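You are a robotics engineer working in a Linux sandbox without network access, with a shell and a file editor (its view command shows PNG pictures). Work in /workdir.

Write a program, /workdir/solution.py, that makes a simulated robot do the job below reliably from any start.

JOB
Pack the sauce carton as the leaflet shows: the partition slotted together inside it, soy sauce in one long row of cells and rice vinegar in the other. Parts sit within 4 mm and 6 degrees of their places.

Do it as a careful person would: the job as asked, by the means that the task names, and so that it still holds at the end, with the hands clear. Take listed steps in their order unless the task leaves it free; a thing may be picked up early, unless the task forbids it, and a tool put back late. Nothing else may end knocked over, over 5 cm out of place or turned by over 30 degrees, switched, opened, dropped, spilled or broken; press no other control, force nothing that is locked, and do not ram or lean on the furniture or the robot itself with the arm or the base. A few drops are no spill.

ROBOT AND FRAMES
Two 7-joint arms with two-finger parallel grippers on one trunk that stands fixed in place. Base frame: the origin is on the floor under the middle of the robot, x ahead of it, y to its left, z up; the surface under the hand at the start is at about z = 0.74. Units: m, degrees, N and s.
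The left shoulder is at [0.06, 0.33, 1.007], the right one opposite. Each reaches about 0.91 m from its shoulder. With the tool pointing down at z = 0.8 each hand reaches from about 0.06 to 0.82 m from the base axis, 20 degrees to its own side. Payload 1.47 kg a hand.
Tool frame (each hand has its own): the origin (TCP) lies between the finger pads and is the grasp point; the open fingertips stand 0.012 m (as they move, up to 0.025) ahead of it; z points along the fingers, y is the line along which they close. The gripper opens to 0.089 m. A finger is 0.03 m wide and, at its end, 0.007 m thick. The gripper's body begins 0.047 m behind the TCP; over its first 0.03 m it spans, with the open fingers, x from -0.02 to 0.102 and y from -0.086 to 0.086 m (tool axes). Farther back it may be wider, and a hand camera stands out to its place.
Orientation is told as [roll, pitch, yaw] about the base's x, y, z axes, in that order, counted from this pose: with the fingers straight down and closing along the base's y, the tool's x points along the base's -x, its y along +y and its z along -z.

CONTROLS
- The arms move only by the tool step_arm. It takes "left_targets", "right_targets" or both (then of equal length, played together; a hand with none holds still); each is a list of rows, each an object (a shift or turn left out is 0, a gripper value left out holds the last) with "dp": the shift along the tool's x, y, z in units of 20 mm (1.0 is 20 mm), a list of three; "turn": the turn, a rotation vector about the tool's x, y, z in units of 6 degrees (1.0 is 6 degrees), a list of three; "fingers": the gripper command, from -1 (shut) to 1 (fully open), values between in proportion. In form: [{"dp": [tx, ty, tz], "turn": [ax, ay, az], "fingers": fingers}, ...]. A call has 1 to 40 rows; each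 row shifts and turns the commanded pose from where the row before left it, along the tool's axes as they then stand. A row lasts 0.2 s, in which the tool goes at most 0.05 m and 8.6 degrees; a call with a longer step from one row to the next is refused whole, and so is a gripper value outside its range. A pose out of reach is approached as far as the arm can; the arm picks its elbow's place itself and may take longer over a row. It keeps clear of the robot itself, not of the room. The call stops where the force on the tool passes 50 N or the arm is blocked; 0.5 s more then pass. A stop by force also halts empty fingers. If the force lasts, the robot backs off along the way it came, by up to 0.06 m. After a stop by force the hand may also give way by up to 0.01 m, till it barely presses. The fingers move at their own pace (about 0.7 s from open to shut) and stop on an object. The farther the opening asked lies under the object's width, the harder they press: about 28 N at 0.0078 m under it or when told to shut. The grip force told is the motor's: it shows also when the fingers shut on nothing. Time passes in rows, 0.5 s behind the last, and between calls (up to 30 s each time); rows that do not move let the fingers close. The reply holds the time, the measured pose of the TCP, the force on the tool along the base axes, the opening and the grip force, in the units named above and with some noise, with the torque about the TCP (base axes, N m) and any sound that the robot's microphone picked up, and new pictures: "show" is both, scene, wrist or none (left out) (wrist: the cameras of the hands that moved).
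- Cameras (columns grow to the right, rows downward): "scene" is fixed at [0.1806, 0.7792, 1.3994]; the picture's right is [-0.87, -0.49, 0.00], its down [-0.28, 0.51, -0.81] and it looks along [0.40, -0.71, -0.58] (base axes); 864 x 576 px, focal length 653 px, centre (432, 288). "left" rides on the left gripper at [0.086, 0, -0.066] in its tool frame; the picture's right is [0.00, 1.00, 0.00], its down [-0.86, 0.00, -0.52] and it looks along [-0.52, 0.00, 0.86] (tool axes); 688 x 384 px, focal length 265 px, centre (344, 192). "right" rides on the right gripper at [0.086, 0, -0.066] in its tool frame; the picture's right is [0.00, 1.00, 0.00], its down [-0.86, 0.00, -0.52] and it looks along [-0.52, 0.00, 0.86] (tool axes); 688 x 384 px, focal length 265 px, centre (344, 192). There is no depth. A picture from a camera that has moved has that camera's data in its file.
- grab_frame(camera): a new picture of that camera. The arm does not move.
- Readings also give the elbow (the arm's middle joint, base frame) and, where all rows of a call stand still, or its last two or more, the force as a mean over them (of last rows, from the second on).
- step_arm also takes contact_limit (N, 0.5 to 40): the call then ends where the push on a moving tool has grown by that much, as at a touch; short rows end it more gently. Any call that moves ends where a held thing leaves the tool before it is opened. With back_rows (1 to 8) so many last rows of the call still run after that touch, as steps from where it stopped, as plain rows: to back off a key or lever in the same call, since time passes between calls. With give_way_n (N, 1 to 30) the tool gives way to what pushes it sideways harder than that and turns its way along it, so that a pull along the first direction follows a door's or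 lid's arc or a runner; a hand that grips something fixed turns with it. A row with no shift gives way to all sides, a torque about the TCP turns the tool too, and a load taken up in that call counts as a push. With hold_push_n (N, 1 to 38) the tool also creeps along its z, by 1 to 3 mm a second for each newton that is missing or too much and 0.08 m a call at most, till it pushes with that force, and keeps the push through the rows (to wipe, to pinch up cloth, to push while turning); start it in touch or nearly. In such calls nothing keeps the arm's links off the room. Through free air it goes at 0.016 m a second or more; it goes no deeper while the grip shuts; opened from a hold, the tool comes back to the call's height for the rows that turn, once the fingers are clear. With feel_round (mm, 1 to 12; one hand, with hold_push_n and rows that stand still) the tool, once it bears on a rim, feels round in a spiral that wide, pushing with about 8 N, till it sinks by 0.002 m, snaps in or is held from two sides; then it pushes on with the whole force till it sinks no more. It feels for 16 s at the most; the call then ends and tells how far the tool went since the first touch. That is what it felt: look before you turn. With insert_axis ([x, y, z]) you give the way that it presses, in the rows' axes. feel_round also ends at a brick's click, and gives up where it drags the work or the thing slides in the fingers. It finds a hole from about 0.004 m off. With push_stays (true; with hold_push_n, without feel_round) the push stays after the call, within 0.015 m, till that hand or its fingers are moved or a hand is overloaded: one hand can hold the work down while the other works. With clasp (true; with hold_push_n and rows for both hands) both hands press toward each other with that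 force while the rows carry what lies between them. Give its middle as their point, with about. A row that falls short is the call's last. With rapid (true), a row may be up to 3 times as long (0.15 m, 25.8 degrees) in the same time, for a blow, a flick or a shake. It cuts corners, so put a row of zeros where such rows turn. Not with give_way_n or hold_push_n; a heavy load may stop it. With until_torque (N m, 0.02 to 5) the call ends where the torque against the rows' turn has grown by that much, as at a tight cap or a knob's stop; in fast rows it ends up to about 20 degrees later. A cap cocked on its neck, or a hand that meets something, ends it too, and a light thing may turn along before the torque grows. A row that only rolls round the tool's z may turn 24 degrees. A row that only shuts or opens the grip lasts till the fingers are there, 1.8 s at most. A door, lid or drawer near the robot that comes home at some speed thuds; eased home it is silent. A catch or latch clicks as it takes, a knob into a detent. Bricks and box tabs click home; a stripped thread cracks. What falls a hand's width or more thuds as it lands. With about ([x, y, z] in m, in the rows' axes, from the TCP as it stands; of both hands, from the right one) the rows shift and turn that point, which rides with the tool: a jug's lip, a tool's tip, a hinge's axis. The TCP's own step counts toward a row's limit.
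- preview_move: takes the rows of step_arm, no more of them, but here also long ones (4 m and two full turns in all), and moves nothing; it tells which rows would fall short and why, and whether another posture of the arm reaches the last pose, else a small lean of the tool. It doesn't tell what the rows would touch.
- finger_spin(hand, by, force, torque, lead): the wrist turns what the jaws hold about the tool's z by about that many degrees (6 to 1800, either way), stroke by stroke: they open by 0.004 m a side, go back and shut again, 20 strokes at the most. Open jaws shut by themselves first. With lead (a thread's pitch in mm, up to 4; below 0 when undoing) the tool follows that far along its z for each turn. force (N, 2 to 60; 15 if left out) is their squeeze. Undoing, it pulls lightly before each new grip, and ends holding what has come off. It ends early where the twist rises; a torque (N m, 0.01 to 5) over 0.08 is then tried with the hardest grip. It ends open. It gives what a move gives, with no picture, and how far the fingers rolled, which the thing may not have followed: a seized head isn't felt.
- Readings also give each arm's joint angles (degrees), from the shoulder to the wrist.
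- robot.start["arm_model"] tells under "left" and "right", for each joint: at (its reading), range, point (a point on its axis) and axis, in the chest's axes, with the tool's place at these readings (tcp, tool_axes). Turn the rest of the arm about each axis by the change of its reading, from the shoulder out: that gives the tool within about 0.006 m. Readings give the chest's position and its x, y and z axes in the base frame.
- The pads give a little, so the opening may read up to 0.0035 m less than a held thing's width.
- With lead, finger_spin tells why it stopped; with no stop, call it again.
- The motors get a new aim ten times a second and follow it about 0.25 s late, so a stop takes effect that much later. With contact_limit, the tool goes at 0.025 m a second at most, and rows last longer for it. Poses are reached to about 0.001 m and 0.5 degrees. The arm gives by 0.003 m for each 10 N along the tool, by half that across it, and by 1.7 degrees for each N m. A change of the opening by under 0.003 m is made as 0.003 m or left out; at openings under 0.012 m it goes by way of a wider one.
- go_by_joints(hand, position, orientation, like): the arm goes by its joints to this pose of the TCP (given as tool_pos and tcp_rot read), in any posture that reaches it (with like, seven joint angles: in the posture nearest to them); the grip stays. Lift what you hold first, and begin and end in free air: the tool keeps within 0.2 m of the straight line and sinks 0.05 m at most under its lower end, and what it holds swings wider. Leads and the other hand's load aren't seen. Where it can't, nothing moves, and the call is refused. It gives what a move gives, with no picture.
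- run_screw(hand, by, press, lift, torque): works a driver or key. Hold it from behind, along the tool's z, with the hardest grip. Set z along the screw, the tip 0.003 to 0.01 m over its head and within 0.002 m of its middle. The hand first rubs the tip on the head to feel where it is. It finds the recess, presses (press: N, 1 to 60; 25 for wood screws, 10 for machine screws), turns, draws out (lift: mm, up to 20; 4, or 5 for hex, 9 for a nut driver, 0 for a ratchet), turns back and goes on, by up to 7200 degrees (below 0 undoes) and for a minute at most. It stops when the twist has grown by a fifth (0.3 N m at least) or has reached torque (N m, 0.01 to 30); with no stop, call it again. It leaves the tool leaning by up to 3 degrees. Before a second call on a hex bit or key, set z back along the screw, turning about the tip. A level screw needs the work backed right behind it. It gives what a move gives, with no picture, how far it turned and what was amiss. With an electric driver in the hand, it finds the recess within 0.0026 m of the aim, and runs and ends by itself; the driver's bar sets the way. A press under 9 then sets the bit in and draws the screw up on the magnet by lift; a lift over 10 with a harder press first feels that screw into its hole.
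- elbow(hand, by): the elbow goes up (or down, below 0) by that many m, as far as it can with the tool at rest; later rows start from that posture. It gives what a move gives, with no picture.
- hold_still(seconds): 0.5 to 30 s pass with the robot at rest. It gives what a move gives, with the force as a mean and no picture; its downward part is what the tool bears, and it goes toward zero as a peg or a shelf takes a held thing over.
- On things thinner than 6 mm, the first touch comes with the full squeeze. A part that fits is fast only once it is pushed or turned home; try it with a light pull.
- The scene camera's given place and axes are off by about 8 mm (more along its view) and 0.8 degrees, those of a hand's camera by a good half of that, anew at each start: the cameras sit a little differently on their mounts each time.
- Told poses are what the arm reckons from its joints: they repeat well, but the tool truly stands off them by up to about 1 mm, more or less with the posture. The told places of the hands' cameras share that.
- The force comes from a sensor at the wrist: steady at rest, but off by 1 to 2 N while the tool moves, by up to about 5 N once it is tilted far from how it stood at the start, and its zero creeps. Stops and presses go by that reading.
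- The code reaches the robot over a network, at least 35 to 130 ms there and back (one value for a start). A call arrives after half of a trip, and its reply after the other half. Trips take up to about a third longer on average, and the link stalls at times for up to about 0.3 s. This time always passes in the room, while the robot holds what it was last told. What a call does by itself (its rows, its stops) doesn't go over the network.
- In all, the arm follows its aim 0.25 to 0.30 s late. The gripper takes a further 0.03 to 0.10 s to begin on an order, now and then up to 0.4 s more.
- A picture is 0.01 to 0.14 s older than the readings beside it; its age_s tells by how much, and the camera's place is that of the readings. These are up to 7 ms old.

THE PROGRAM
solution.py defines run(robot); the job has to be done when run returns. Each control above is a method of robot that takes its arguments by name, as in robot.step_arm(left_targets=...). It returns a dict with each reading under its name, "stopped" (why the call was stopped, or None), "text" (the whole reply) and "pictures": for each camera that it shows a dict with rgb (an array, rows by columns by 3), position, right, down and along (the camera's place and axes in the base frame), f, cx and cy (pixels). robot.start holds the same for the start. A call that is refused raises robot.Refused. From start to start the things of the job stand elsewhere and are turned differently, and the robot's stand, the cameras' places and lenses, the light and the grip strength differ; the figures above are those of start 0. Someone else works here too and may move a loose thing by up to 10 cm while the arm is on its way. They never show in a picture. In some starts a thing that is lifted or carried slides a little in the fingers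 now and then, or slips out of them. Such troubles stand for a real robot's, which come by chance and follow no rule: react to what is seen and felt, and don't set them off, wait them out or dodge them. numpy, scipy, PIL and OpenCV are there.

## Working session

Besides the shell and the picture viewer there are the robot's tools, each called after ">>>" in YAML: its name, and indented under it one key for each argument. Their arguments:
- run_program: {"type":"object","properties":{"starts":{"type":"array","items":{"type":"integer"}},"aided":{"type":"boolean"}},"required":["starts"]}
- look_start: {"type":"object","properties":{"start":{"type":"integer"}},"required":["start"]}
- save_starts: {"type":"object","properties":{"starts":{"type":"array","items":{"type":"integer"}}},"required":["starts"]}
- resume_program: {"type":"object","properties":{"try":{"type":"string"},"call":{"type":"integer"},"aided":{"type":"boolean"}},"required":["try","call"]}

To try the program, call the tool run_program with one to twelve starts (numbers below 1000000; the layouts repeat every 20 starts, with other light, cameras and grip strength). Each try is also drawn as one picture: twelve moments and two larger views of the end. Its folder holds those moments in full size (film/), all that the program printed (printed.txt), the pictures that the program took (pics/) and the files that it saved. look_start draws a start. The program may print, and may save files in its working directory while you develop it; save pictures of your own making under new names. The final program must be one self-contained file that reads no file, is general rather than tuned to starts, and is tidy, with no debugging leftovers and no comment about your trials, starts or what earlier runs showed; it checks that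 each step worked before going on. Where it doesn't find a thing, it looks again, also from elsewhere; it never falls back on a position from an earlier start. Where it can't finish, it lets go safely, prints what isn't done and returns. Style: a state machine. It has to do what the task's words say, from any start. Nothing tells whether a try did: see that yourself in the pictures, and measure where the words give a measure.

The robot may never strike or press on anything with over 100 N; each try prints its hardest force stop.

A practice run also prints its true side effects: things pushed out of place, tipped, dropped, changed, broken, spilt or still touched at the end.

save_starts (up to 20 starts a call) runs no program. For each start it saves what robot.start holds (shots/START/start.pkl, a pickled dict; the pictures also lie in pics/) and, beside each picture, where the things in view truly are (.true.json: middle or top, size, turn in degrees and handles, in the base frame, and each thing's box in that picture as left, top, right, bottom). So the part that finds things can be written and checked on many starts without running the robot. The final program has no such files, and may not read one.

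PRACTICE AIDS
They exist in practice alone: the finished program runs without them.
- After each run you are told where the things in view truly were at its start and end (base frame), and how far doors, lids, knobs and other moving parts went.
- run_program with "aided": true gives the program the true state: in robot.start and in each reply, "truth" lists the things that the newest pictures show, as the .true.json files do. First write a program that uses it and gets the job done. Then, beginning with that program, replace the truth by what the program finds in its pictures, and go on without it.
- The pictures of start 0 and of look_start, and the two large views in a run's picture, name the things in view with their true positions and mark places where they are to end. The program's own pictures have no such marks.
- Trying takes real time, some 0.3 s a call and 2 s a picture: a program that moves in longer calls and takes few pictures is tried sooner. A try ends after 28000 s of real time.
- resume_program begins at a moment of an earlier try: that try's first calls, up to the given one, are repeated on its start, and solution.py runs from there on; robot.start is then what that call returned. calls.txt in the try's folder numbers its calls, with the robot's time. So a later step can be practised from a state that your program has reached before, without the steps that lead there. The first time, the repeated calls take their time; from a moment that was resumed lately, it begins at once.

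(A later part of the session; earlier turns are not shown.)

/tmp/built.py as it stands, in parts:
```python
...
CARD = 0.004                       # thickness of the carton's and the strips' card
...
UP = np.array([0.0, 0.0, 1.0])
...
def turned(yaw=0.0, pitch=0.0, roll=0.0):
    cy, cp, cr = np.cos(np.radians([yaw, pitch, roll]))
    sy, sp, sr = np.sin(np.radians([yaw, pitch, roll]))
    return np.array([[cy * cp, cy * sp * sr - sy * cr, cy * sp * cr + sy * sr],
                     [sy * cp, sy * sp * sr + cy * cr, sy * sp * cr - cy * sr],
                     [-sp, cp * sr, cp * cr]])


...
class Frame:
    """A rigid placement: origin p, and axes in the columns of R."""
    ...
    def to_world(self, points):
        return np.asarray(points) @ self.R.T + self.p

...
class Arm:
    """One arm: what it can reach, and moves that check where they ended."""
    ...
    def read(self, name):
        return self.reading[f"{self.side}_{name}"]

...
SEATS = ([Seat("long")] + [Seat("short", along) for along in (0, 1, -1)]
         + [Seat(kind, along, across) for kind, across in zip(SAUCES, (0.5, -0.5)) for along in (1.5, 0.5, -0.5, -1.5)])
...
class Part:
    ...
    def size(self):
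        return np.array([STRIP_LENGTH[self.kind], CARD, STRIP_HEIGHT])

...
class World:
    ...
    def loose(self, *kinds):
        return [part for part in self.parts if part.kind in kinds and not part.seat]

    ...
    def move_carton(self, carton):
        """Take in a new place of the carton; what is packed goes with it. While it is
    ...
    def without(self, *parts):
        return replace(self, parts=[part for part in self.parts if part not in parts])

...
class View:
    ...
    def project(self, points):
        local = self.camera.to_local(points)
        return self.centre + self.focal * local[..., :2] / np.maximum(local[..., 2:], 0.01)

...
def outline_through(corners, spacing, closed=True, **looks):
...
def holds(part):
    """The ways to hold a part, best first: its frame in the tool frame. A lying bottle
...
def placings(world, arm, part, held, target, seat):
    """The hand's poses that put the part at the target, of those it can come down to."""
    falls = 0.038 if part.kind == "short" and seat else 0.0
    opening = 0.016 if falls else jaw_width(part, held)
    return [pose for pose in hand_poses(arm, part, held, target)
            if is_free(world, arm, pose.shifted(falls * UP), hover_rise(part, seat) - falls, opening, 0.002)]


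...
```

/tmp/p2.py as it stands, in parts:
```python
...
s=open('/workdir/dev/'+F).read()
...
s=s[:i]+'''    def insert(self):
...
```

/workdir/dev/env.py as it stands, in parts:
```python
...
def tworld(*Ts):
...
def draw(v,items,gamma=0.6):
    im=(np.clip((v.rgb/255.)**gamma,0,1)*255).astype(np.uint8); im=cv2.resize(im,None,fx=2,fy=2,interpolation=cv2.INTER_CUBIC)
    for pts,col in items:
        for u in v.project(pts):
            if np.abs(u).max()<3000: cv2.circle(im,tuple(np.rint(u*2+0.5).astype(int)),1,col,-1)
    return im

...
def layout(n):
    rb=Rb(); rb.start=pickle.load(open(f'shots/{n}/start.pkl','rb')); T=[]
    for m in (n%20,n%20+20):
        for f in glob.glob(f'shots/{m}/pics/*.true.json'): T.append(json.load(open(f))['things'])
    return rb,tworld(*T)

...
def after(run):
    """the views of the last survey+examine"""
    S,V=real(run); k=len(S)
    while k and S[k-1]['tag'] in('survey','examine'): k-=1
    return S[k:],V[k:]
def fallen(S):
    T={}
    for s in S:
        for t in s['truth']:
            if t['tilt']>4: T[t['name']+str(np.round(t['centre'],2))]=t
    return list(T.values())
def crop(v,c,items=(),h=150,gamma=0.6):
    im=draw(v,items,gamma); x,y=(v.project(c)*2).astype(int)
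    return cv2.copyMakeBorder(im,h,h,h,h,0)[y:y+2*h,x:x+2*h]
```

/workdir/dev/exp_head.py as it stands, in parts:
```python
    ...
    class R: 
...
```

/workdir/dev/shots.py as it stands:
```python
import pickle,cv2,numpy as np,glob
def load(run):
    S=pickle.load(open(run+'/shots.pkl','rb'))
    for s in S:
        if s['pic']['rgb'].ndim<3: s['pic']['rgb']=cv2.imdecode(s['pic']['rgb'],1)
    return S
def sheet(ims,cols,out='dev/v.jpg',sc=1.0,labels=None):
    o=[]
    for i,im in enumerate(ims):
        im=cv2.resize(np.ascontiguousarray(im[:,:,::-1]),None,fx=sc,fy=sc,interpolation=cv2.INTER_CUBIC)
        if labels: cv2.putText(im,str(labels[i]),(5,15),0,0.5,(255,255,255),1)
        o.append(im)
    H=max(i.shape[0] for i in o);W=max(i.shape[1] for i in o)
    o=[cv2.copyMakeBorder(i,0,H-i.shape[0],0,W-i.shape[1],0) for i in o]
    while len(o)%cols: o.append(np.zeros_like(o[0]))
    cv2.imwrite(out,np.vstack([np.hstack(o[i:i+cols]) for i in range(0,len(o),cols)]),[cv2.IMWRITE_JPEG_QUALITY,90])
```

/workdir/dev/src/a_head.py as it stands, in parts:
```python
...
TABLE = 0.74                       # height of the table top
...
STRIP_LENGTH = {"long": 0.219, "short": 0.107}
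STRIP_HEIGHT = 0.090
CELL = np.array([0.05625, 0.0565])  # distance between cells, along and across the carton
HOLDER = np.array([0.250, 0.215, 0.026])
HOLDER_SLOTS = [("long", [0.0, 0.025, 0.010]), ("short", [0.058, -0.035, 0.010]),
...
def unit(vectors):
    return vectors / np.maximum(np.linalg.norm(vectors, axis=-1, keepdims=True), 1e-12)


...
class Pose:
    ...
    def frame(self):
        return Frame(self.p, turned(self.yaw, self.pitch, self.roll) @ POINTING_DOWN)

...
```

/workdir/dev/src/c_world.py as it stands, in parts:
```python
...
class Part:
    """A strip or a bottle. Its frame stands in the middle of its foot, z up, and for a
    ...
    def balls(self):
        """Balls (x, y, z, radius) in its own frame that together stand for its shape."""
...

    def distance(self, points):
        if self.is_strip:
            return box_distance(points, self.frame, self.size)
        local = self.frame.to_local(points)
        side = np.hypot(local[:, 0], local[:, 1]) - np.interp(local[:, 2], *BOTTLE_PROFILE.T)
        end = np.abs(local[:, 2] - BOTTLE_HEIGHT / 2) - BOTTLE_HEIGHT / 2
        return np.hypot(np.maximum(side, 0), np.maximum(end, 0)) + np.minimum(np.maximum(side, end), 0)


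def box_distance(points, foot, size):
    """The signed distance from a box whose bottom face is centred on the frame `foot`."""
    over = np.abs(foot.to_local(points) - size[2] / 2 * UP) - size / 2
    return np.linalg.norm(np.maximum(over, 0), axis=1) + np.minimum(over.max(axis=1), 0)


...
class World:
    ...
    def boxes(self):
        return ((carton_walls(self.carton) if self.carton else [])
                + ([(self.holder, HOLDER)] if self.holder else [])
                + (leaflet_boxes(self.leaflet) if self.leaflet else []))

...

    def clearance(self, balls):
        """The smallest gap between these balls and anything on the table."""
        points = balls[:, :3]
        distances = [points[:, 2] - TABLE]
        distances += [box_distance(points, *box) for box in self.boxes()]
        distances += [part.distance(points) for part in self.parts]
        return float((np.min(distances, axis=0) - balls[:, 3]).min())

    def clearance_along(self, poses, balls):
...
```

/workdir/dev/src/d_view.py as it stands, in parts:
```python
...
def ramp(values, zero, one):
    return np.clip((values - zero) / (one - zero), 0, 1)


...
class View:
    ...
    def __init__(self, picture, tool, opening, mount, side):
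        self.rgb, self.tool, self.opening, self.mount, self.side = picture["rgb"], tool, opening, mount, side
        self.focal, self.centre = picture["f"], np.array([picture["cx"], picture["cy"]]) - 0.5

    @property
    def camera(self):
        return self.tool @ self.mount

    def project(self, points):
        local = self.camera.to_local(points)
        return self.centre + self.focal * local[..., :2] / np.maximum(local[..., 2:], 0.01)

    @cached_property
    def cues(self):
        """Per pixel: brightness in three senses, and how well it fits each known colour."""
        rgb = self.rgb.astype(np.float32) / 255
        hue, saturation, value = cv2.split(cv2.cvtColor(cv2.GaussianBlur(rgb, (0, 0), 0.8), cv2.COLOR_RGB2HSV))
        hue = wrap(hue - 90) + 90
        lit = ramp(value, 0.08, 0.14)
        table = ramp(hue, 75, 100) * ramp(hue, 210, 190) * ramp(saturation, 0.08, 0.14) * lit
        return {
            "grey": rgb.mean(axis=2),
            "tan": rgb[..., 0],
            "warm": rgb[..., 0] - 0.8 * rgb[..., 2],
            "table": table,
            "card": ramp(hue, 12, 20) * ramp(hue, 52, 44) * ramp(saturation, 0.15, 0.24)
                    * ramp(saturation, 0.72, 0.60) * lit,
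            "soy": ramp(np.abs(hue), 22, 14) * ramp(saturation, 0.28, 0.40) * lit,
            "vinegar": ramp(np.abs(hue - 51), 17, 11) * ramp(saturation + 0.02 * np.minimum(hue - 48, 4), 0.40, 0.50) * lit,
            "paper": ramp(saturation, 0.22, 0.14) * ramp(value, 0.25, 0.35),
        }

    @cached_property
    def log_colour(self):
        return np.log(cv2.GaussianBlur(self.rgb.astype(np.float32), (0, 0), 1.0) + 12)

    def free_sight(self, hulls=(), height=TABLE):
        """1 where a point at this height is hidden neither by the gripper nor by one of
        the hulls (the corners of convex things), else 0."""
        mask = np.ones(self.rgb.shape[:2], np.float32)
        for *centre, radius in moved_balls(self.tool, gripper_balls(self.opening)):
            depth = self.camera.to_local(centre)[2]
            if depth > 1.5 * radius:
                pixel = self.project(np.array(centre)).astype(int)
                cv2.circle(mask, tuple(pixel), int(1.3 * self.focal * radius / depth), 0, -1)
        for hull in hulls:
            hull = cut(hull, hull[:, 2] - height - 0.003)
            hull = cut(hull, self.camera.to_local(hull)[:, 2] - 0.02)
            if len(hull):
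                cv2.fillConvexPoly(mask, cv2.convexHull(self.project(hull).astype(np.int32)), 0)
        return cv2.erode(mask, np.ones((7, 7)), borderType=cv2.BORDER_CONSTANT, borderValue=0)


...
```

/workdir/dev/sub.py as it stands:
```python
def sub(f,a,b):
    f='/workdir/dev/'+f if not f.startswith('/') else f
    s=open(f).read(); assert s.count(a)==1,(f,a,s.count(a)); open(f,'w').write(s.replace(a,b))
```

View /workdir/dev/v.jpg

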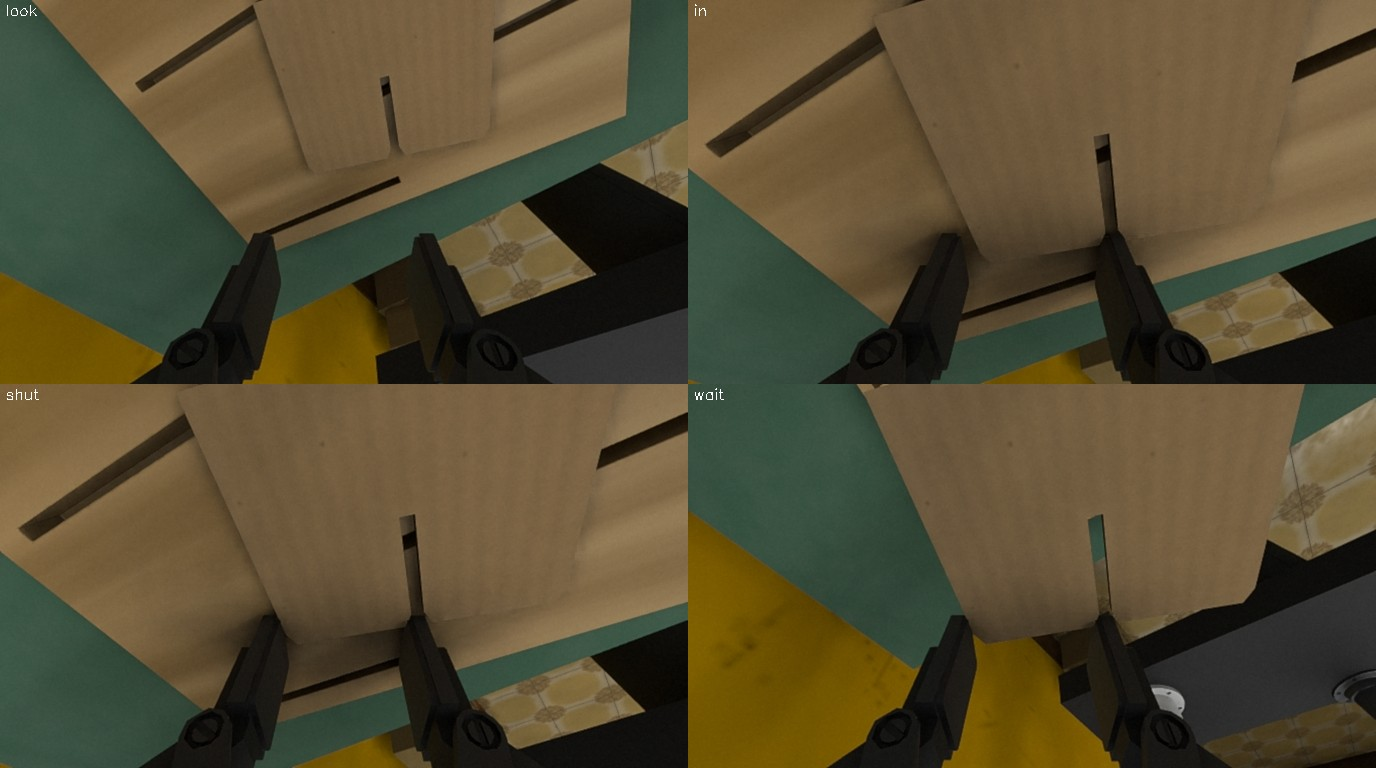

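```bash
cd /workdir && python3 - <<'E'
exec(open('dev/env.py').read())
ims=[]
lsd=cv2.createLineSegmentDetector(cv2.LSD_REFINE_STD,0.8,0.6,1.0)
for n,ii in ((131,(12,11,3,1)),(134,(12,11,1,0))):
    S,V=after(f'runs/024_start{n}'); c=np.array(fallen(S)[0]['centre'])
    row=[];row2=[]
    for i in ii:
        v=V[i]; x,y=v.project(c).astype(int)
        L=v.log_colour; g=np.sqrt((cv2.Sobel(L,-1,1,0)**2+cv2.Sobel(L,-1,0,1)**2).mean(2))/8
        e=(np.tanh(g/0.02)*255).astype(np.uint8)
        grey=np.clip((np.log(v.rgb.mean(2)+12)-3)*110,0,255).astype(np.uint8)
        im=draw(v,[])
        for l in lsd.detect(grey)[0][:,0]:
            if np.hypot(*(l[2:]-l[:2]))>14: cv2.line(im,tuple((l[:2]*2+.5).astype(int)),tuple((l[2:]*2+.5).astype(int)),(255,0,0),1)
        h=75
        row.append(cv2.copyMakeBorder(im,2*h,2*h,2*h,2*h,0)[2*y:2*y+4*h,2*x:2*x+4*h])
        row2.append(cv2.resize(cv2.cvtColor(cv2.copyMakeBorder(e,h,h,h,h,0)[y:y+2*h,x:x+2*h],cv2.COLOR_GRAY2RGB),None,fx=2,fy=2))
    ims+=row+row2
sheet(ims,4)
E
```

```text
(no output)
```

View /workdir/dev/v.jpg

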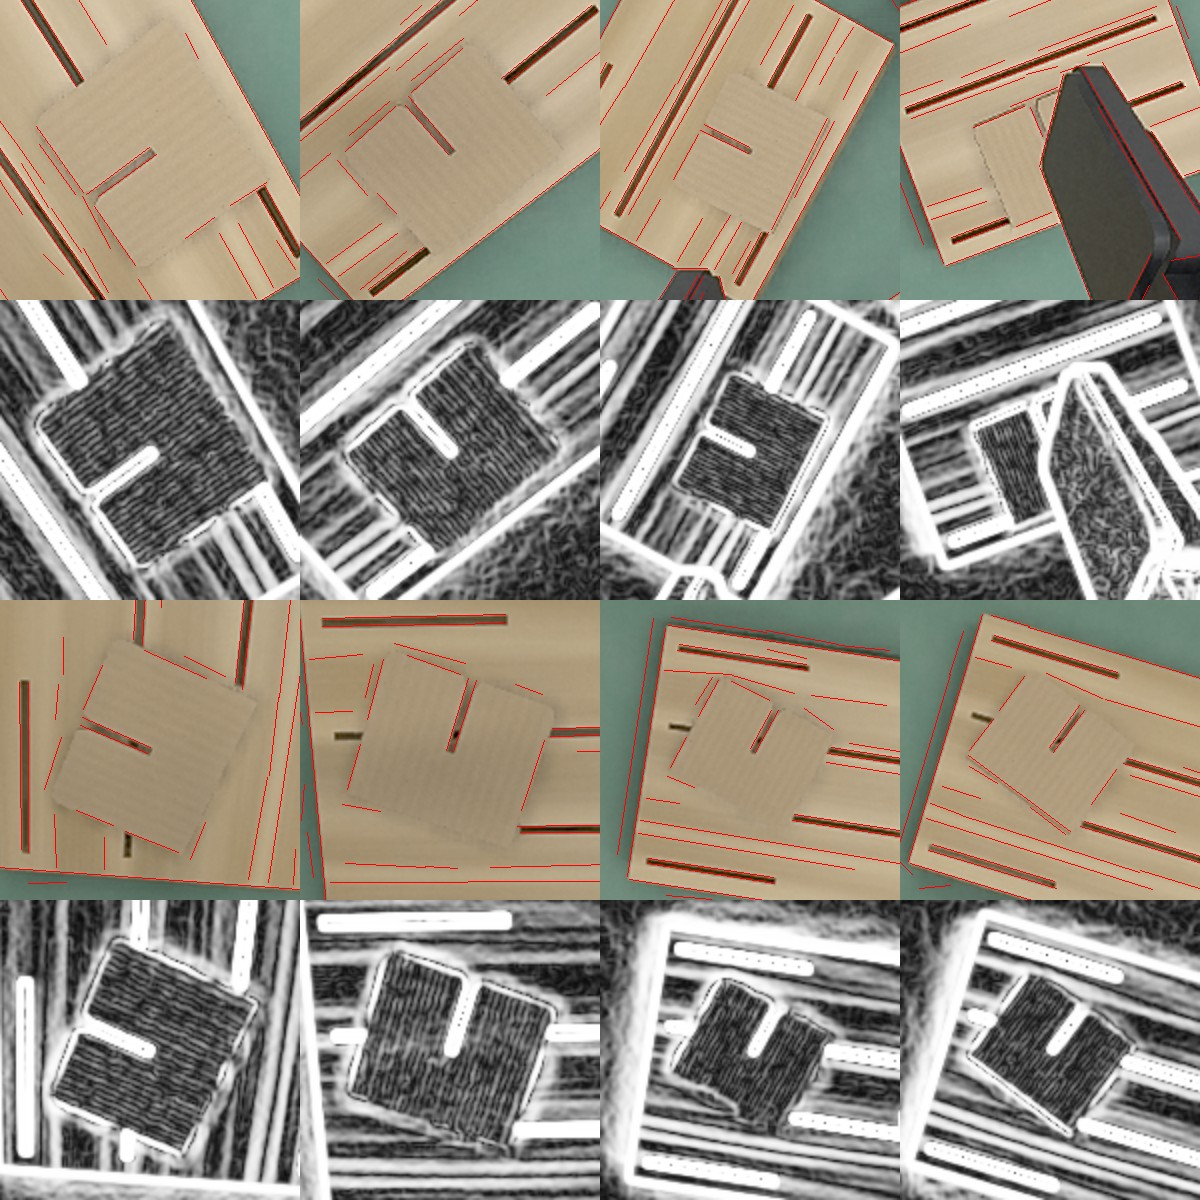

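```bash
cd /workdir && cat > dev/src/d_wfallen.py <<'E'
# ----------------------------------------------------------------------------------
# Finding a strip that has fallen, in any attitude
# ----------------------------------------------------------------------------------
def face_corners(kind):
    """The corners of a strip's face, in its own frame."""
    half = STRIP_LENGTH[kind] / 2
    corners = [(-half, STRIP_HEIGHT), (-half, 0.006), (0.003 - half, 0)]
    for x in SLOTS[kind]:
        side = [(0.0055, 0), (0.0025, 0.006), (0.0025, STRIP_HEIGHT / 2)]
        corners += [(x - dx, z) for dx, z in side] + [(x + dx, z) for dx, z in side[::-1]]
    corners += [(half - 0.003, 0), (half, 0.006), (half, STRIP_HEIGHT)]
    return np.array([(x, 0, STRIP_HEIGHT - z if kind == "long" else z) for x, z in corners])


def edge_fit(view, points, steps, blur):
    """How clearly the picture shows an edge at each of the points, along its step."""
    pixels = view.project(points)
    way = unit(view.project(points + 0.1 * steps) - pixels)
    field = view.sample(view.edges(blur), pixels)
    return field[..., 0] * (way[..., 1] ** 2 - way[..., 0] ** 2) - field[..., 1] * 2 * way[..., 0] * way[..., 1]


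def best_of(scores, count=3):
    """The mean of the best few scores of the pictures; the others may have the thing hidden."""
    return np.sort(scores, axis=0)[-count:].mean(axis=0)


def card_edges(views, count):
    """The clearest straight edges beside card, each as its two ends in space."""
    levels = TABLE + np.arange(0, 0.13, 0.004)
    pairs = np.array([pair for pair in itertools.product(levels, levels)])
    shares = np.linspace(0.08, 0.92, 8)[:, None]
    found = []
    for view in views:
        others = [other for other in views if np.linalg.norm(other.camera.p - view.camera.p) > 0.03]
        for ends in view.straight_edges():
            rays = np.column_stack([(ends - view.centre) / view.focal, np.ones(2)]) @ view.camera.R.T
            if rays[:, 2].max() > -0.3:
                continue
            tried = view.camera.p + ((pairs - view.camera.p[2]) / rays[:, 2])[..., None] * rays
            length = np.linalg.norm(tried[:, 1] - tried[:, 0], axis=1)
            tried = tried[(length > 0.025) & (length < STRIP_LENGTH["long"] + 0.005)]
            if len(tried):
                steps = (tried[:, 1] - tried[:, 0])[:, None]
                scores = best_of([edge_fit(other, tried[:, :1] + shares * steps, steps, 1.0).mean(axis=1) for other in others])
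                found.append((scores.max(), tried[scores.argmax()]))
    return found
E
python3 - <<'E'
exec(open('/workdir/dev/sub.py').read())
sub('src/a_head.py','''STRIP_HEIGHT = 0.090
''','''STRIP_HEIGHT = 0.090
SLOTS = {"long": (-0.05625, 0.0, 0.05625), "short": (0.0,)}     # they open upward in the long strip, downward in a short one
''')
sub('src/d_view.py','''    def free_sight(self''','''    @cached_property
    def gradients(self):
        """Per pixel: the squared gradient of colour as a vector of twice its angle, and its size."""
        fine = np.log(cv2.GaussianBlur(self.rgb.astype(np.float32), (0, 0), 0.6) + 12)
        gx, gy = cv2.Scharr(fine, -1, 1, 0) / 32, cv2.Scharr(fine, -1, 0, 1) / 32
        return np.dstack([part.mean(axis=2) for part in (gx * gx - gy * gy, 2 * gx * gy, gx * gx + gy * gy)])

    def edges(self, blur):
        """The gradients against those around them, so that faint edges count like strong ones."""
        if blur not in self.edge_fields:
            field = self.gradients[..., :2] / (cv2.GaussianBlur(self.gradients[..., 2], (0, 0), 2.5) + 0.012 ** 2)[..., None]
            self.edge_fields[blur] = cv2.GaussianBlur(field * self.free_sight()[..., None], (0, 0), blur) * np.hypot(blur, 0.8) / 2.5
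        return self.edge_fields[blur]

    @cached_property
    def plain_card(self):
        """Per pixel: 1 on card without an edge, -1 on anything else, 0 where the gripper is."""
        plain = ramp(cv2.GaussianBlur(self.gradients[..., 2], (0, 0), 1.0), 0.03 ** 2, 0.012 ** 2)
        return ((2 * plain * self.cues["card"] - 1) * self.free_sight()).astype(np.float32)

    def straight_edges(self):
        """The ends, in pixels, of the straight edges that have plain card beside them."""
        grey = np.clip(110 * np.log(self.rgb.mean(axis=2) + 12) - 330, 0, 255).astype(np.uint8)
        lines = cv2.createLineSegmentDetector(cv2.LSD_REFINE_STD, 0.8, 0.6, 1.0).detect(grey)[0].reshape(-1, 2, 2)
        steps = lines[:, 1:] - lines[:, :1]
        middles = lines[:, :1] + np.linspace(0.1, 0.9, 7)[:, None] * steps
        beside = [self.sample(self.plain_card, middles + side * unit(steps[..., ::-1] * [1, -1])) for side in (5, -5)]
        return lines[(np.mean(beside, axis=2).max(axis=0) > 0.3) & (np.linalg.norm(steps[:, 0], axis=1) > 13)]

    @staticmethod
    def sample(image, pixels):
        return cv2.remap(image, pixels.astype(np.float32), None, cv2.INTER_LINEAR)

    def free_sight(self''')
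sub('src/d_view.py','''np.array([picture["cx"], picture["cy"]]) - 0.5
''','''np.array([picture["cx"], picture["cy"]]) - 0.5
        self.edge_fields = {}
''')
E
cat > /tmp/t1.py <<'E'
exec(open('dev/env.py').read())
ims=[]
for n in (131,132,125,130):
    S,V=after(f'runs/024_start{n}'); c=np.array(fallen(S)[-1]['centre'])
    t0=time.time(); F=card_edges(V,100); print(n,len(F),time.time()-t0,np.percentile([f[0] for f in F],[10,50,75,90]).round(2))
    ok=[(np.linalg.norm(v.camera.p-c),i) for i,v in enumerate(V) if 60<v.project(c)[0]<628 and 40<v.project(c)[1]<344]
    v=V[min(ok)[1]]
    im=draw(v,[(np.linspace(*e,25),(255,0,0) if s>0.5 else (0,0,255)) for s,e in F if s>0.3])
    x,y=(v.project(c)*2).astype(int); h=190
    ims.append(cv2.copyMakeBorder(im,h,h,h,h,0)[y:y+2*h,x:x+2*h])
    e=np.dstack([np.clip(np.linalg.norm(v.edges(1.0),axis=2),0,1)*255,(v.plain_card+1)*60,0*v.plain_card]).astype(np.uint8)
    ims.append(cv2.copyMakeBorder(cv2.resize(e,None,fx=2,fy=2),h,h,h,h,0)[y:y+2*h,x:x+2*h])
sheet(ims[::2]+ims[1::2],4)
E
python3 /tmp/t1.py
```

```text
131 802 7.962701082229614 [0.   0.55 0.73 0.83]
132 592 6.067241430282593 [0.   0.56 0.74 0.86]
125 666 6.049821376800537 [0.   0.55 0.75 0.87]
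130 710 7.000837326049805 [0.   0.51 0.71 0.87]
```

View /workdir/dev/v.jpg

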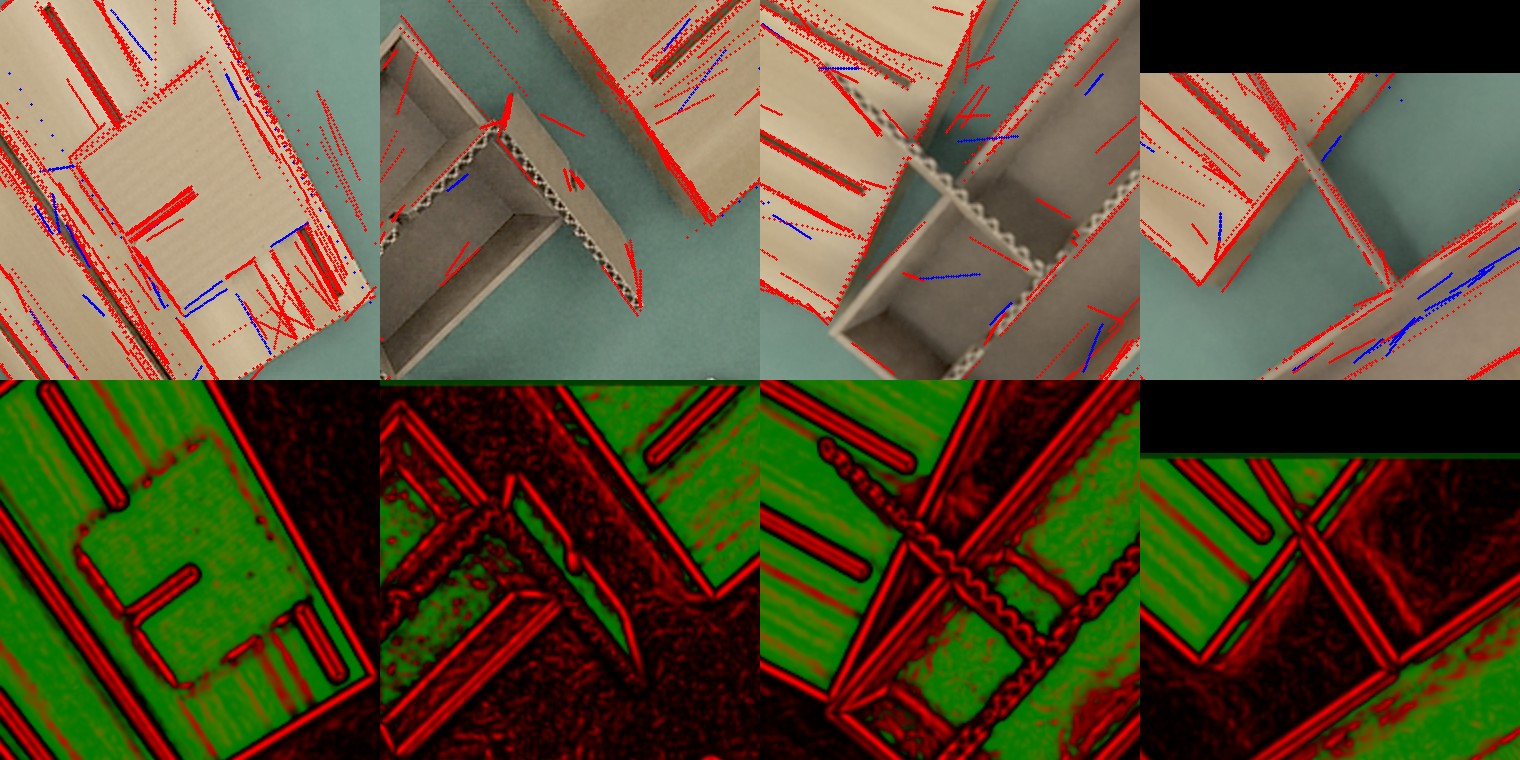

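```bash
cd /workdir && cat > dev/src/d_wfallen.py <<'E'
# ----------------------------------------------------------------------------------
# Finding a strip that has fallen, in any attitude
# ----------------------------------------------------------------------------------
def edge_fit(view, points, steps, blur):
    """How clearly the picture shows an edge at each of the points, along its step."""
    pixels = view.project(points)
    way = unit(view.project(points + 0.1 * steps) - pixels)
    field = view.sample(view.edges(blur), pixels)
    return field[..., 0] * (way[..., 1] ** 2 - way[..., 0] ** 2) - field[..., 1] * 2 * way[..., 0] * way[..., 1]


def best_of(scores, count=4):
    """The mean of the best few scores of the pictures; the others may have the thing hidden."""
    return np.sort(scores, axis=0)[-count:].mean(axis=0)


def edges_in_space(view, others):
    """The straight edges beside card that a picture shows, each as its two ends at those
    heights at which the other pictures bear it out best."""
    heights = np.array(list(itertools.product(TABLE + np.arange(0, 0.13, 0.005), repeat=2)))
    for ends in view.straight_edges():
        rays = np.column_stack([(ends - view.centre) / view.focal, np.ones(2)]) @ view.camera.R.T
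        tried = view.camera.p + ((heights - view.camera.p[2]) / np.minimum(rays[:, 2], -1e-3))[..., None] * rays
        lengths = np.linalg.norm(tried[:, 1] - tried[:, 0], axis=1)
        tried = tried[(lengths > 0.025) & (lengths < STRIP_LENGTH["long"] + 0.005)]
        if len(tried):
            steps = tried[:, 1:] - tried[:, :1]
            points = tried[:, :1] + np.linspace(0.08, 0.92, 6)[:, None] * steps
            scores = best_of([edge_fit(other, points, steps, 1.0).mean(axis=1) for other in others])
            if scores.max() > 0.3:
                yield tried[scores.argmax()]


class Face:
    """The face of a strip, with its slots. Many frames of it are tried at a time, as an
    array of origins and an array of axes."""

    def __init__(self, kind):
        half = STRIP_LENGTH[kind] / 2
        corners = [(-half, STRIP_HEIGHT), (-half, 0.006), (0.003 - half, 0)]
        for x in SLOTS[kind]:
            side = [(0.0055, 0), (0.0025, 0.006), (0.0025, STRIP_HEIGHT / 2)]
            corners += [(x - dx, z) for dx, z in side] + [(x + dx, z) for dx, z in side[::-1]]
        corners += [(half - 0.003, 0), (half, 0.006), (half, STRIP_HEIGHT)]
        corners = np.array([(x, 0, STRIP_HEIGHT - z if kind == "long" else z) for x, z in corners])
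        self.kind = kind
        self.sides = [(a, b) for a, b in zip(corners, np.roll(corners, -1, axis=0)) if np.linalg.norm(b - a) > 0.03]
        lines = [outline_through(side, 0.016 if abs(side[0][0]) > half - 0.004 else 0.010, False, cue="") for side in self.sides]
        self.points, self.steps = np.vstack([line.points for line in lines]), np.vstack([line.steps for line in lines])
        self.inside = np.array([(x, 0, z) for x in np.linspace(0.012 - half, half - 0.012, round(half / 0.014))
                                for z in (0.012, 0.045, 0.078) if min(abs(x - slot) for slot in SLOTS[kind]) > 0.01])

    def scores(self, view, origins, axes, blur):
        normals = axes[:, :, 1]
        slant = (unit(view.camera.p - origins - STRIP_HEIGHT / 2 * axes[:, :, 2]) * normals).sum(axis=1)
        near_side = (origins + CARD / 2 * np.sign(slant)[:, None] * normals)[:, None]
        turn = axes.transpose(0, 2, 1)
        edges = edge_fit(view, near_side + self.points @ turn, self.steps @ turn, blur).mean(axis=1)
        plain = view.sample(view.plain_card, view.project(near_side + self.inside @ turn)).mean(axis=1)
        return edges * (0.6 + 0.4 * plain) * ramp(np.abs(slant), 0.1, 0.35)

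    def along_edge(self, a, b):
        """The frames that have a corner at either end of this edge, and a side along it."""
        origins, axes = [], []
        rolls = Rotation.from_rotvec(np.outer(np.arange(0, 360, 6), unit(b - a)), degrees=True)
        for start, end in self.sides:
            if np.linalg.norm(b - a) < np.linalg.norm(end - start) + 0.012:
                turns = (rolls * Rotation.align_vectors(b - a, end - start)[0]).as_matrix()
                origins += [a - turns @ start, b - turns @ end]
                axes += [turns, turns]
        return (np.vstack(origins), np.vstack(axes)) if axes else (np.zeros((0, 3)), np.zeros((0, 3, 3)))

    def is_possible(self, world, origins, axes):
        """Whether the strip would be outside of everything else."""
        points = origins[:, None] + self.inside @ axes.transpose(0, 2, 1)
        depths = world.distance(points.reshape(-1, 3)).reshape(points.shape[:2])
        return (depths.min(axis=1) > -0.005) & (np.median(depths, axis=1) > -0.0005)

    def refine(self, views, frame, spread, blurs):
        """The frame near this one that fits best, by trying ever closer round the best so
        far; `spread` is in mm and degrees along and about its own axes. Also its score."""
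        middle, random = STRIP_HEIGHT / 2 * UP, np.random.default_rng(0)
        mean, spread = np.zeros(6), np.diag(np.square(spread) + 1e-6)
        for blur in np.repeat(blurs, 4):
            tried = random.multivariate_normal(mean, spread, 200)
            axes = frame.R @ Rotation.from_rotvec(tried[:, 3:], degrees=True).as_matrix()
            origins = frame.to_world(middle + tried[:, :3] / 1000) - axes @ middle
            scores = best_of([self.scores(view, origins, axes, blur) for view in views])
            best = tried[np.argsort(scores)[-20:]]
            mean, spread = best.mean(axis=0), 0.3 * spread + 0.7 * np.cov(best.T)
        return Frame(origins[scores.argmax()], axes[scores.argmax()]), scores.max()


def find_fallen(views, kind, world, debug=None):
    """The strip of this kind that is out of the holder and not packed, or None."""
    face, found = Face(kind), []
    for view in views:
        others = [other for other in views if np.linalg.norm(other.camera.p - view.camera.p) > 0.03]
        for a, b in edges_in_space(view, others):
            origins, axes = face.along_edge(a, b)
            if len(origins):
                found += [(origins[k], axes[k]) for k in np.argsort(face.scores(view, origins, axes, 2.0))[-8:]]
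    if not found:
        return None
    origins, axes = map(np.array, zip(*found))
    scores = best_of([face.scores(view, origins, axes, 2.0) for view in views]) * face.is_possible(world, origins, axes)
    fits = []
    for _ in range(12):
        k = scores.argmax()
        frame, score = face.refine(views, Frame(origins[k], axes[k]), [3] * 6, (2.0, 1.0))
        fits.append((score * face.is_possible(world, frame.p[None], frame.R[None])[0], frame))
        if debug is not None: debug.append((scores[k], *fits[-1]))
        scores[np.linalg.norm(origins - origins[k], axis=1) + 0.1 * np.linalg.norm(axes[:, :, 2] - axes[k, :, 2], axis=1) < 0.015] = -1
    score, frame = max(fits, key=lambda fit: fit[0])
    return Part(kind, frame) if score > 0.2 else None


E
python3 - <<'E'
exec(open('/workdir/dev/sub.py').read())
sub('src/c_world.py','''    def clearance(self, balls):
        """The smallest gap between these balls and anything on the table."""
        points = balls[:, :3]
        distances = [points[:, 2] - TABLE]
        distances += [box_distance(points, *box) for box in self.boxes()]
        distances += [part.distance(points) for part in self.parts]
        return float((np.min(distances, axis=0) - balls[:, 3]).min())
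''','''    def distance(self, points):
        """The signed distance of each point from the nearest thing."""
        distances = [points[:, 2] - TABLE]
        distances += [box_distance(points, *box) for box in self.boxes()]
        distances += [part.distance(points) for part in self.parts]
        return np.min(distances, axis=0)

    def clearance(self, balls):
        """The smallest gap between these balls and anything on the table."""
        return float((self.distance(balls[:, :3]) - balls[:, 3]).min())
''')
E
cat >> dev/env.py <<'E'
def state(run):
    S,V=after(run); T=[t for s in S for t in s['truth']]; F=fallen(S)
    W=tworld([t for t in T if t['tilt']<=4])
    return S,V,W,F
STATES=[f'runs/024_start{n}' for n in range(124,136)]
E
cat > /tmp/t1.py <<'E'
exec(open('dev/env.py').read())
ims=[]
for run in STATES[int(sys.argv[1])::2]:
    S,V,W,F=state(run); t=[t for t in F if 'short' in t['name']][0]; c=np.array(t['centre'])
    t0=time.time(); D=[]; p=find_fallen(V,'short',W,D); 
    e=lambda f:np.linalg.norm(f.to_world(0.045*UP)-c)*1e3
    print(run[-3:],'%.0fs'%(time.time()-t0),'tilt',t['tilt'],' '.join('%.2f>%.2f%s'%(a,b,'*' if e(f)<6 else '') for a,b,f in D),'|',p and (np.round((p.frame.to_world(0.045*UP)-c)*1e3,1),round(p.frame.lean)),flush=True)
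E
(OMP_NUM_THREADS=1 python3 /tmp/t1.py 0 & OMP_NUM_THREADS=1 python3 /tmp/t1.py 1; wait) 2>&1 | sort
```

```text
124 7s tilt 108 0.87>0.84* 0.71>0.83* 0.64>0.83* 0.63>0.83* 0.63>0.83* 0.60>0.83* 0.59>0.65* 0.53>0.79* 0.46>0.45 0.45>0.45 0.44>0.00 0.44>0.83* | (array([0.7, 0.2, 0.5]), 108)
125 6s tilt 10 0.38>0.36 0.35>0.30 0.32>0.29 0.30>0.25 0.30>0.30 0.30>0.32 0.29>0.26 0.29>0.26 0.29>0.29 0.29>0.26 0.29>0.32 0.29>0.00 | (array([ 28. ,  84.6, -39.2]), 97)
126 6s tilt 90 0.75>0.72* 0.69>0.72* 0.67>0.72* 0.53>0.52* 0.51>0.68* 0.48>0.71* 0.46>0.72* 0.44>0.69* 0.40>0.49 0.38>0.53 0.36>0.00 0.36>0.00 | (array([-1. , -0. ,  0.2]), 90)
127 6s tilt 90 0.81>0.78* 0.77>0.78* 0.70>0.78* 0.54>0.72* 0.52>0.60* 0.52>0.72* 0.47>0.59* 0.47>0.76* 0.46>0.40 0.45>0.39 0.45>0.40 0.45>0.40 | (array([-0.1,  1. ,  0.1]), 91)
128 7s tilt 90 0.60>0.53* 0.48>0.53* 0.45>0.53* 0.45>0.53* 0.44>0.49* 0.44>0.00 0.40>0.37 0.39>0.38 0.39>0.00 0.39>0.37 0.39>0.37 0.39>0.53* | (array([-0.1, -0.5,  1.4]), 90)
129 5s tilt 7 0.44>0.38 0.43>0.42 0.42>0.45 0.41>0.40 0.40>0.38 0.38>0.39 0.38>0.45 0.37>0.46 0.37>0.36 0.37>0.33 0.36>0.41 0.36>0.46 | (array([ 65.4, -11.6, -17.7]), 107)
130 7s tilt 76 0.54>0.48 0.53>0.45 0.49>0.45 0.48>0.44 0.47>0.48 0.47>0.45 0.46>0.46 0.45>0.45 0.44>0.38 0.43>0.38 0.43>0.40 0.41>0.38 | (array([ -56.2, -131.2,  -31.8]), 138)
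131 7s tilt 90 0.59>0.56* 0.56>0.56* 0.52>0.56* 0.50>0.56* 0.45>0.00 0.44>0.56* 0.44>0.00 0.43>0.39 0.43>0.56* 0.42>0.00 0.40>0.55* 0.39>0.43 | (array([-1. , -0.2,  0.9]), 90)
132 6s tilt 27 0.59>0.57* 0.58>0.57* 0.53>0.57* 0.51>0.57* 0.51>0.53* 0.47>0.56* 0.46>0.57* 0.43>0.41* 0.41>0.50* 0.41>0.37 0.40>0.37 0.39>0.52* | (array([ 0.5, -1.6,  0.6]), 28)
133 7s tilt 59 0.70>0.70* 0.60>0.70* 0.57>0.70* 0.50>0.69* 0.49>0.49* 0.45>0.70* 0.45>0.41 0.44>0.42 0.44>0.63* 0.43>0.70* 0.43>0.49* 0.43>0.70* | (array([-0.2,  0. ,  0. ]), 60)
134 6s tilt 90 0.61>0.55* 0.54>0.54* 0.48>0.55* 0.46>0.55* 0.45>0.47* 0.45>0.51* 0.43>0.38 0.43>0.43 0.43>0.45* 0.40>0.38 0.40>0.35 0.39>0.00 | (array([ 0.5,  0.5, -1.3]), 89)
135 8s tilt 90 0.92>0.83* 0.84>0.83* 0.74>0.83* 0.68>0.83* 0.66>0.83* 0.64>0.64* 0.61>0.82* 0.56>0.82* 0.49>0.74* 0.47>0.61 0.43>0.83* 0.42>0.36 | (array([-0.6, -1.1,  0.4]), 89)
```

```bash
cd /workdir && cat > /tmp/t2.py <<'E'
exec(open('dev/env.py').read())
ims=[]; face=Face('short')
for n in (125,129,130):
    S,V,W,F=state(f'runs/024_start{n}'); t=[t for t in F if 'short' in t['name']][0]; c=np.array(t['centre'])
    best=[]
    for R in [turned(t['yaw']+y,p*t['tilt'],r*t['tilt']) for y in (0,180) for p,r in ((1,0),(-1,0),(0,1),(0,-1),(.7,.7),(-.7,.7),(.7,-.7),(-.7,-.7))]:
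        f,s=face.refine(V,Frame(c-0.045*R[:,2],R),[1,1,1,5,5,5],(2.0,1.0)); best.append((s,f))
    s,f=max(best,key=lambda b:b[0]); sc=np.array([face.scores(v,f.p[None],f.R[None],1.0)[0] for v in V])
    print(n,round(s,2),np.round((f.to_world(0.045*UP)-c)*1e3,1),round(f.lean),sc.round(2))
    for i in np.argsort(-sc)[:5]: ims.append(crop(V[i],c,[(f.to_world(face.points),(255,0,0))],130))
sheet(ims,5)
E
python3 /tmp/t2.py
```

```text
125 0.31 [ 1.1  0.2 -0.5] 11 [ 0.43  0.08  0.    0.37 -0.    0.03  0.06  0.34  0.    0.    0.08  0.06]
129 0.16 [ 2.7 -1.4 -1.3] 11 [ 0.   -0.01  0.    0.08  0.    0.    0.12  0.26  0.09  0.12  0.14 -0.   -0.01]
130 0.14 [-1.7 -1.5 -1.2] 76 [0.02 0.24 0.02 0.   0.   0.   0.2  0.   0.12 0.   0.   0.   0.  ]Traceback (most recent call last):
  File "/tmp/t2.py", line 11, in <module>
    sheet(ims,5)
    ~~~~~^^^^^^^
  File "/workdir/dev/shots.py", line 10, in sheet
    im=cv2.resize(np.ascontiguousarray(im[:,:,::-1]),None,fx=sc,fy=sc,interpolation=cv2.INTER_CUBIC)
cv2.error: OpenCV(4.12.0) /io/opencv/modules/imgproc/src/resize.cpp:4208: error: (-215:Assertion failed) !ssize.empty() in function 'resize'
```

View /workdir/dev/v.jpg

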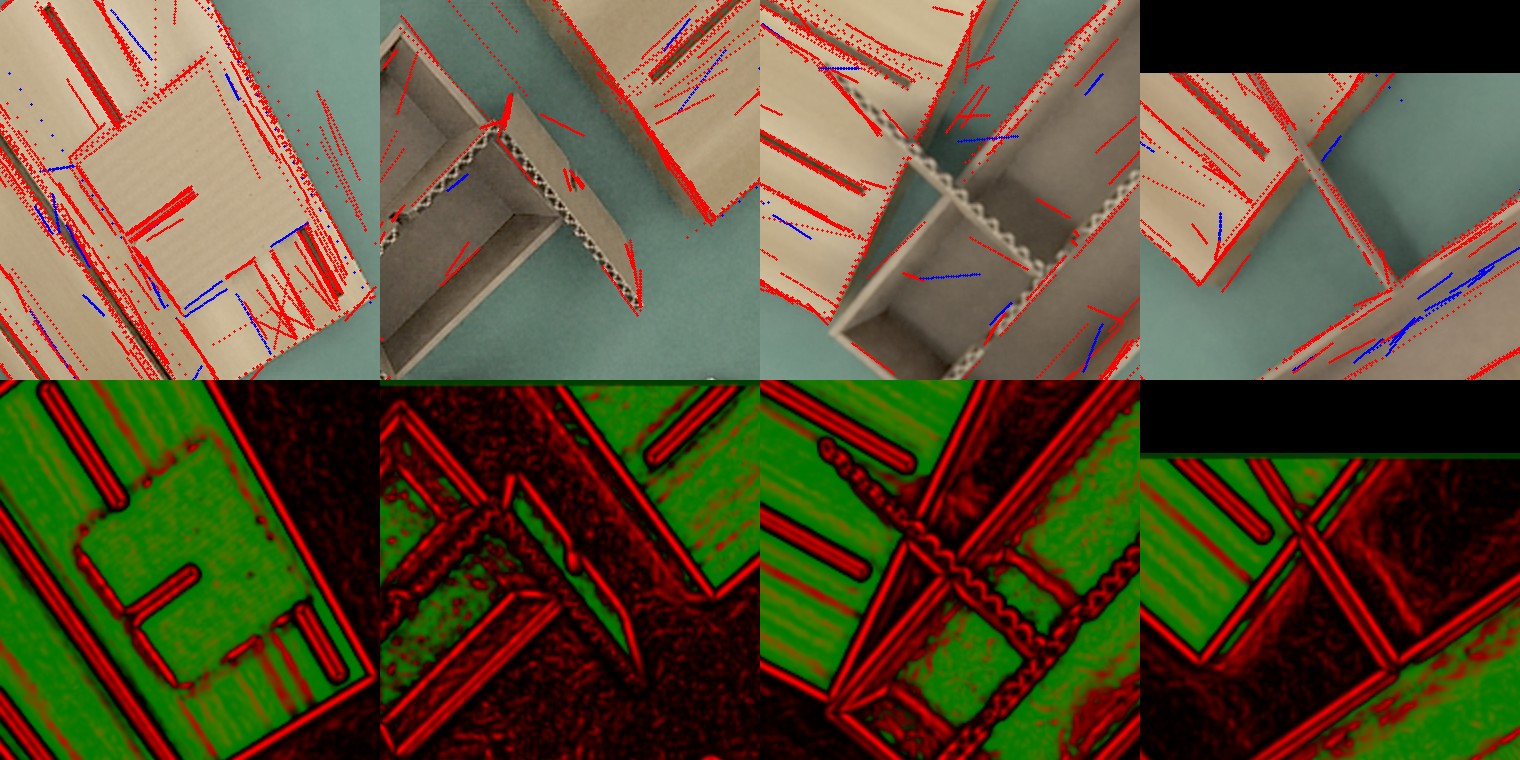

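```bash
cd /workdir && cat > /tmp/t3.py <<'E'
exec(open('dev/env.py').read())
for n in range(20):
    rb,W=layout(n); arms=[Arm(rb,'left'),Arm(rb,'right')]; W.move_carton(W.carton); out=''
    for a in arms:
        o=''
        for seat in SEATS[:4]:
            p=Part(seat.kind,seat.frame(W.carton)); W2=W.without(*W.loose('long','short'))
            ok=[k for k,h in enumerate(holds(p)) if placings(W2,a,p,h,p.frame,seat)]
            o+=str(ok[0]) if ok else '-'
        o+='/'
        for p in W.loose('long','short'):
            ok=[k for k,h in enumerate(holds(p)) if placings(W2,a,p,h,p.frame,None)]
            o+=str(ok[0]) if ok else '-'
        out+=f' {a.side} {o}'
    print(n,np.round(W.carton.p[:2],2),round(W.carton.yaw),np.round(W.holder.p[:2],2),out)
E
python3 /tmp/t3.py
```

```text
0 [0.55 0.09] -92 [0.53 0.37]  left 0000/0000 right 0000/-2--
1 [0.63 0.09] -103 [0.54 0.37]  left 0000/0000 right 1102/-2--
2 [ 0.39 -0.1 ] -143 [0.5  0.22]  left 0000/0000 right 0000/10-0
3 [0.59 0.01] -100 [0.54 0.34]  left 0000/0000 right 0000/-4-4
4 [0.58 0.07] -90 [0.55 0.37]  left 0000/0000 right 0001/-3--
5 [0.66 0.02] -11 [0.62 0.25]  left 0040/0000 right 0120/-1-3
6 [ 0.47 -0.04] -1 [0.52 0.36]  left 0000/0000 right 0000/-2-4
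7 [0.54 0.03] -66 [0.42 0.37]  left 0000/0000 right 0000/21-3
8 [ 0.54 -0.07] -77 [0.57 0.23]  left 0000/0000 right 0000/20-2
9 [0.4  0.05] -155 [0.36 0.31]  left 0000/0002 right 0000/1041
10 [0.4  0.11] -5 [0.4  0.38]  left 0000/0000 right 0000/31-2
11 [ 0.48 -0.03] -3 [0.56 0.22]  left 0000/0000 right 0000/-0-0
12 [ 0.57 -0.1 ] -94 [0.62 0.21]  left 0010/0000 right 0000/31-2
13 [ 0.43 -0.  ] -98 [0.6  0.27]  left 0000/0000 right 0000/-1-3
14 [0.39 0.05] -8 [0.52 0.3 ]  left 0000/0000 right 0000/31-2
15 [0.61 0.  ] -93 [0.6  0.36]  left 0000/0000 right 0000/-3--
16 [0.38 0.02] -149 [0.36 0.31]  left 0000/0001 right 0000/1021
17 [0.54 0.08] -156 [0.59 0.38]  left 0000/0000 right 0000/-4--
18 [ 0.68 -0.08] 4 [0.65 0.38]  left 12-1/0000 right 0030/----
19 [0.35 0.03] -58 [0.35 0.42]  left 0000/0000 right 0000/31-4
```

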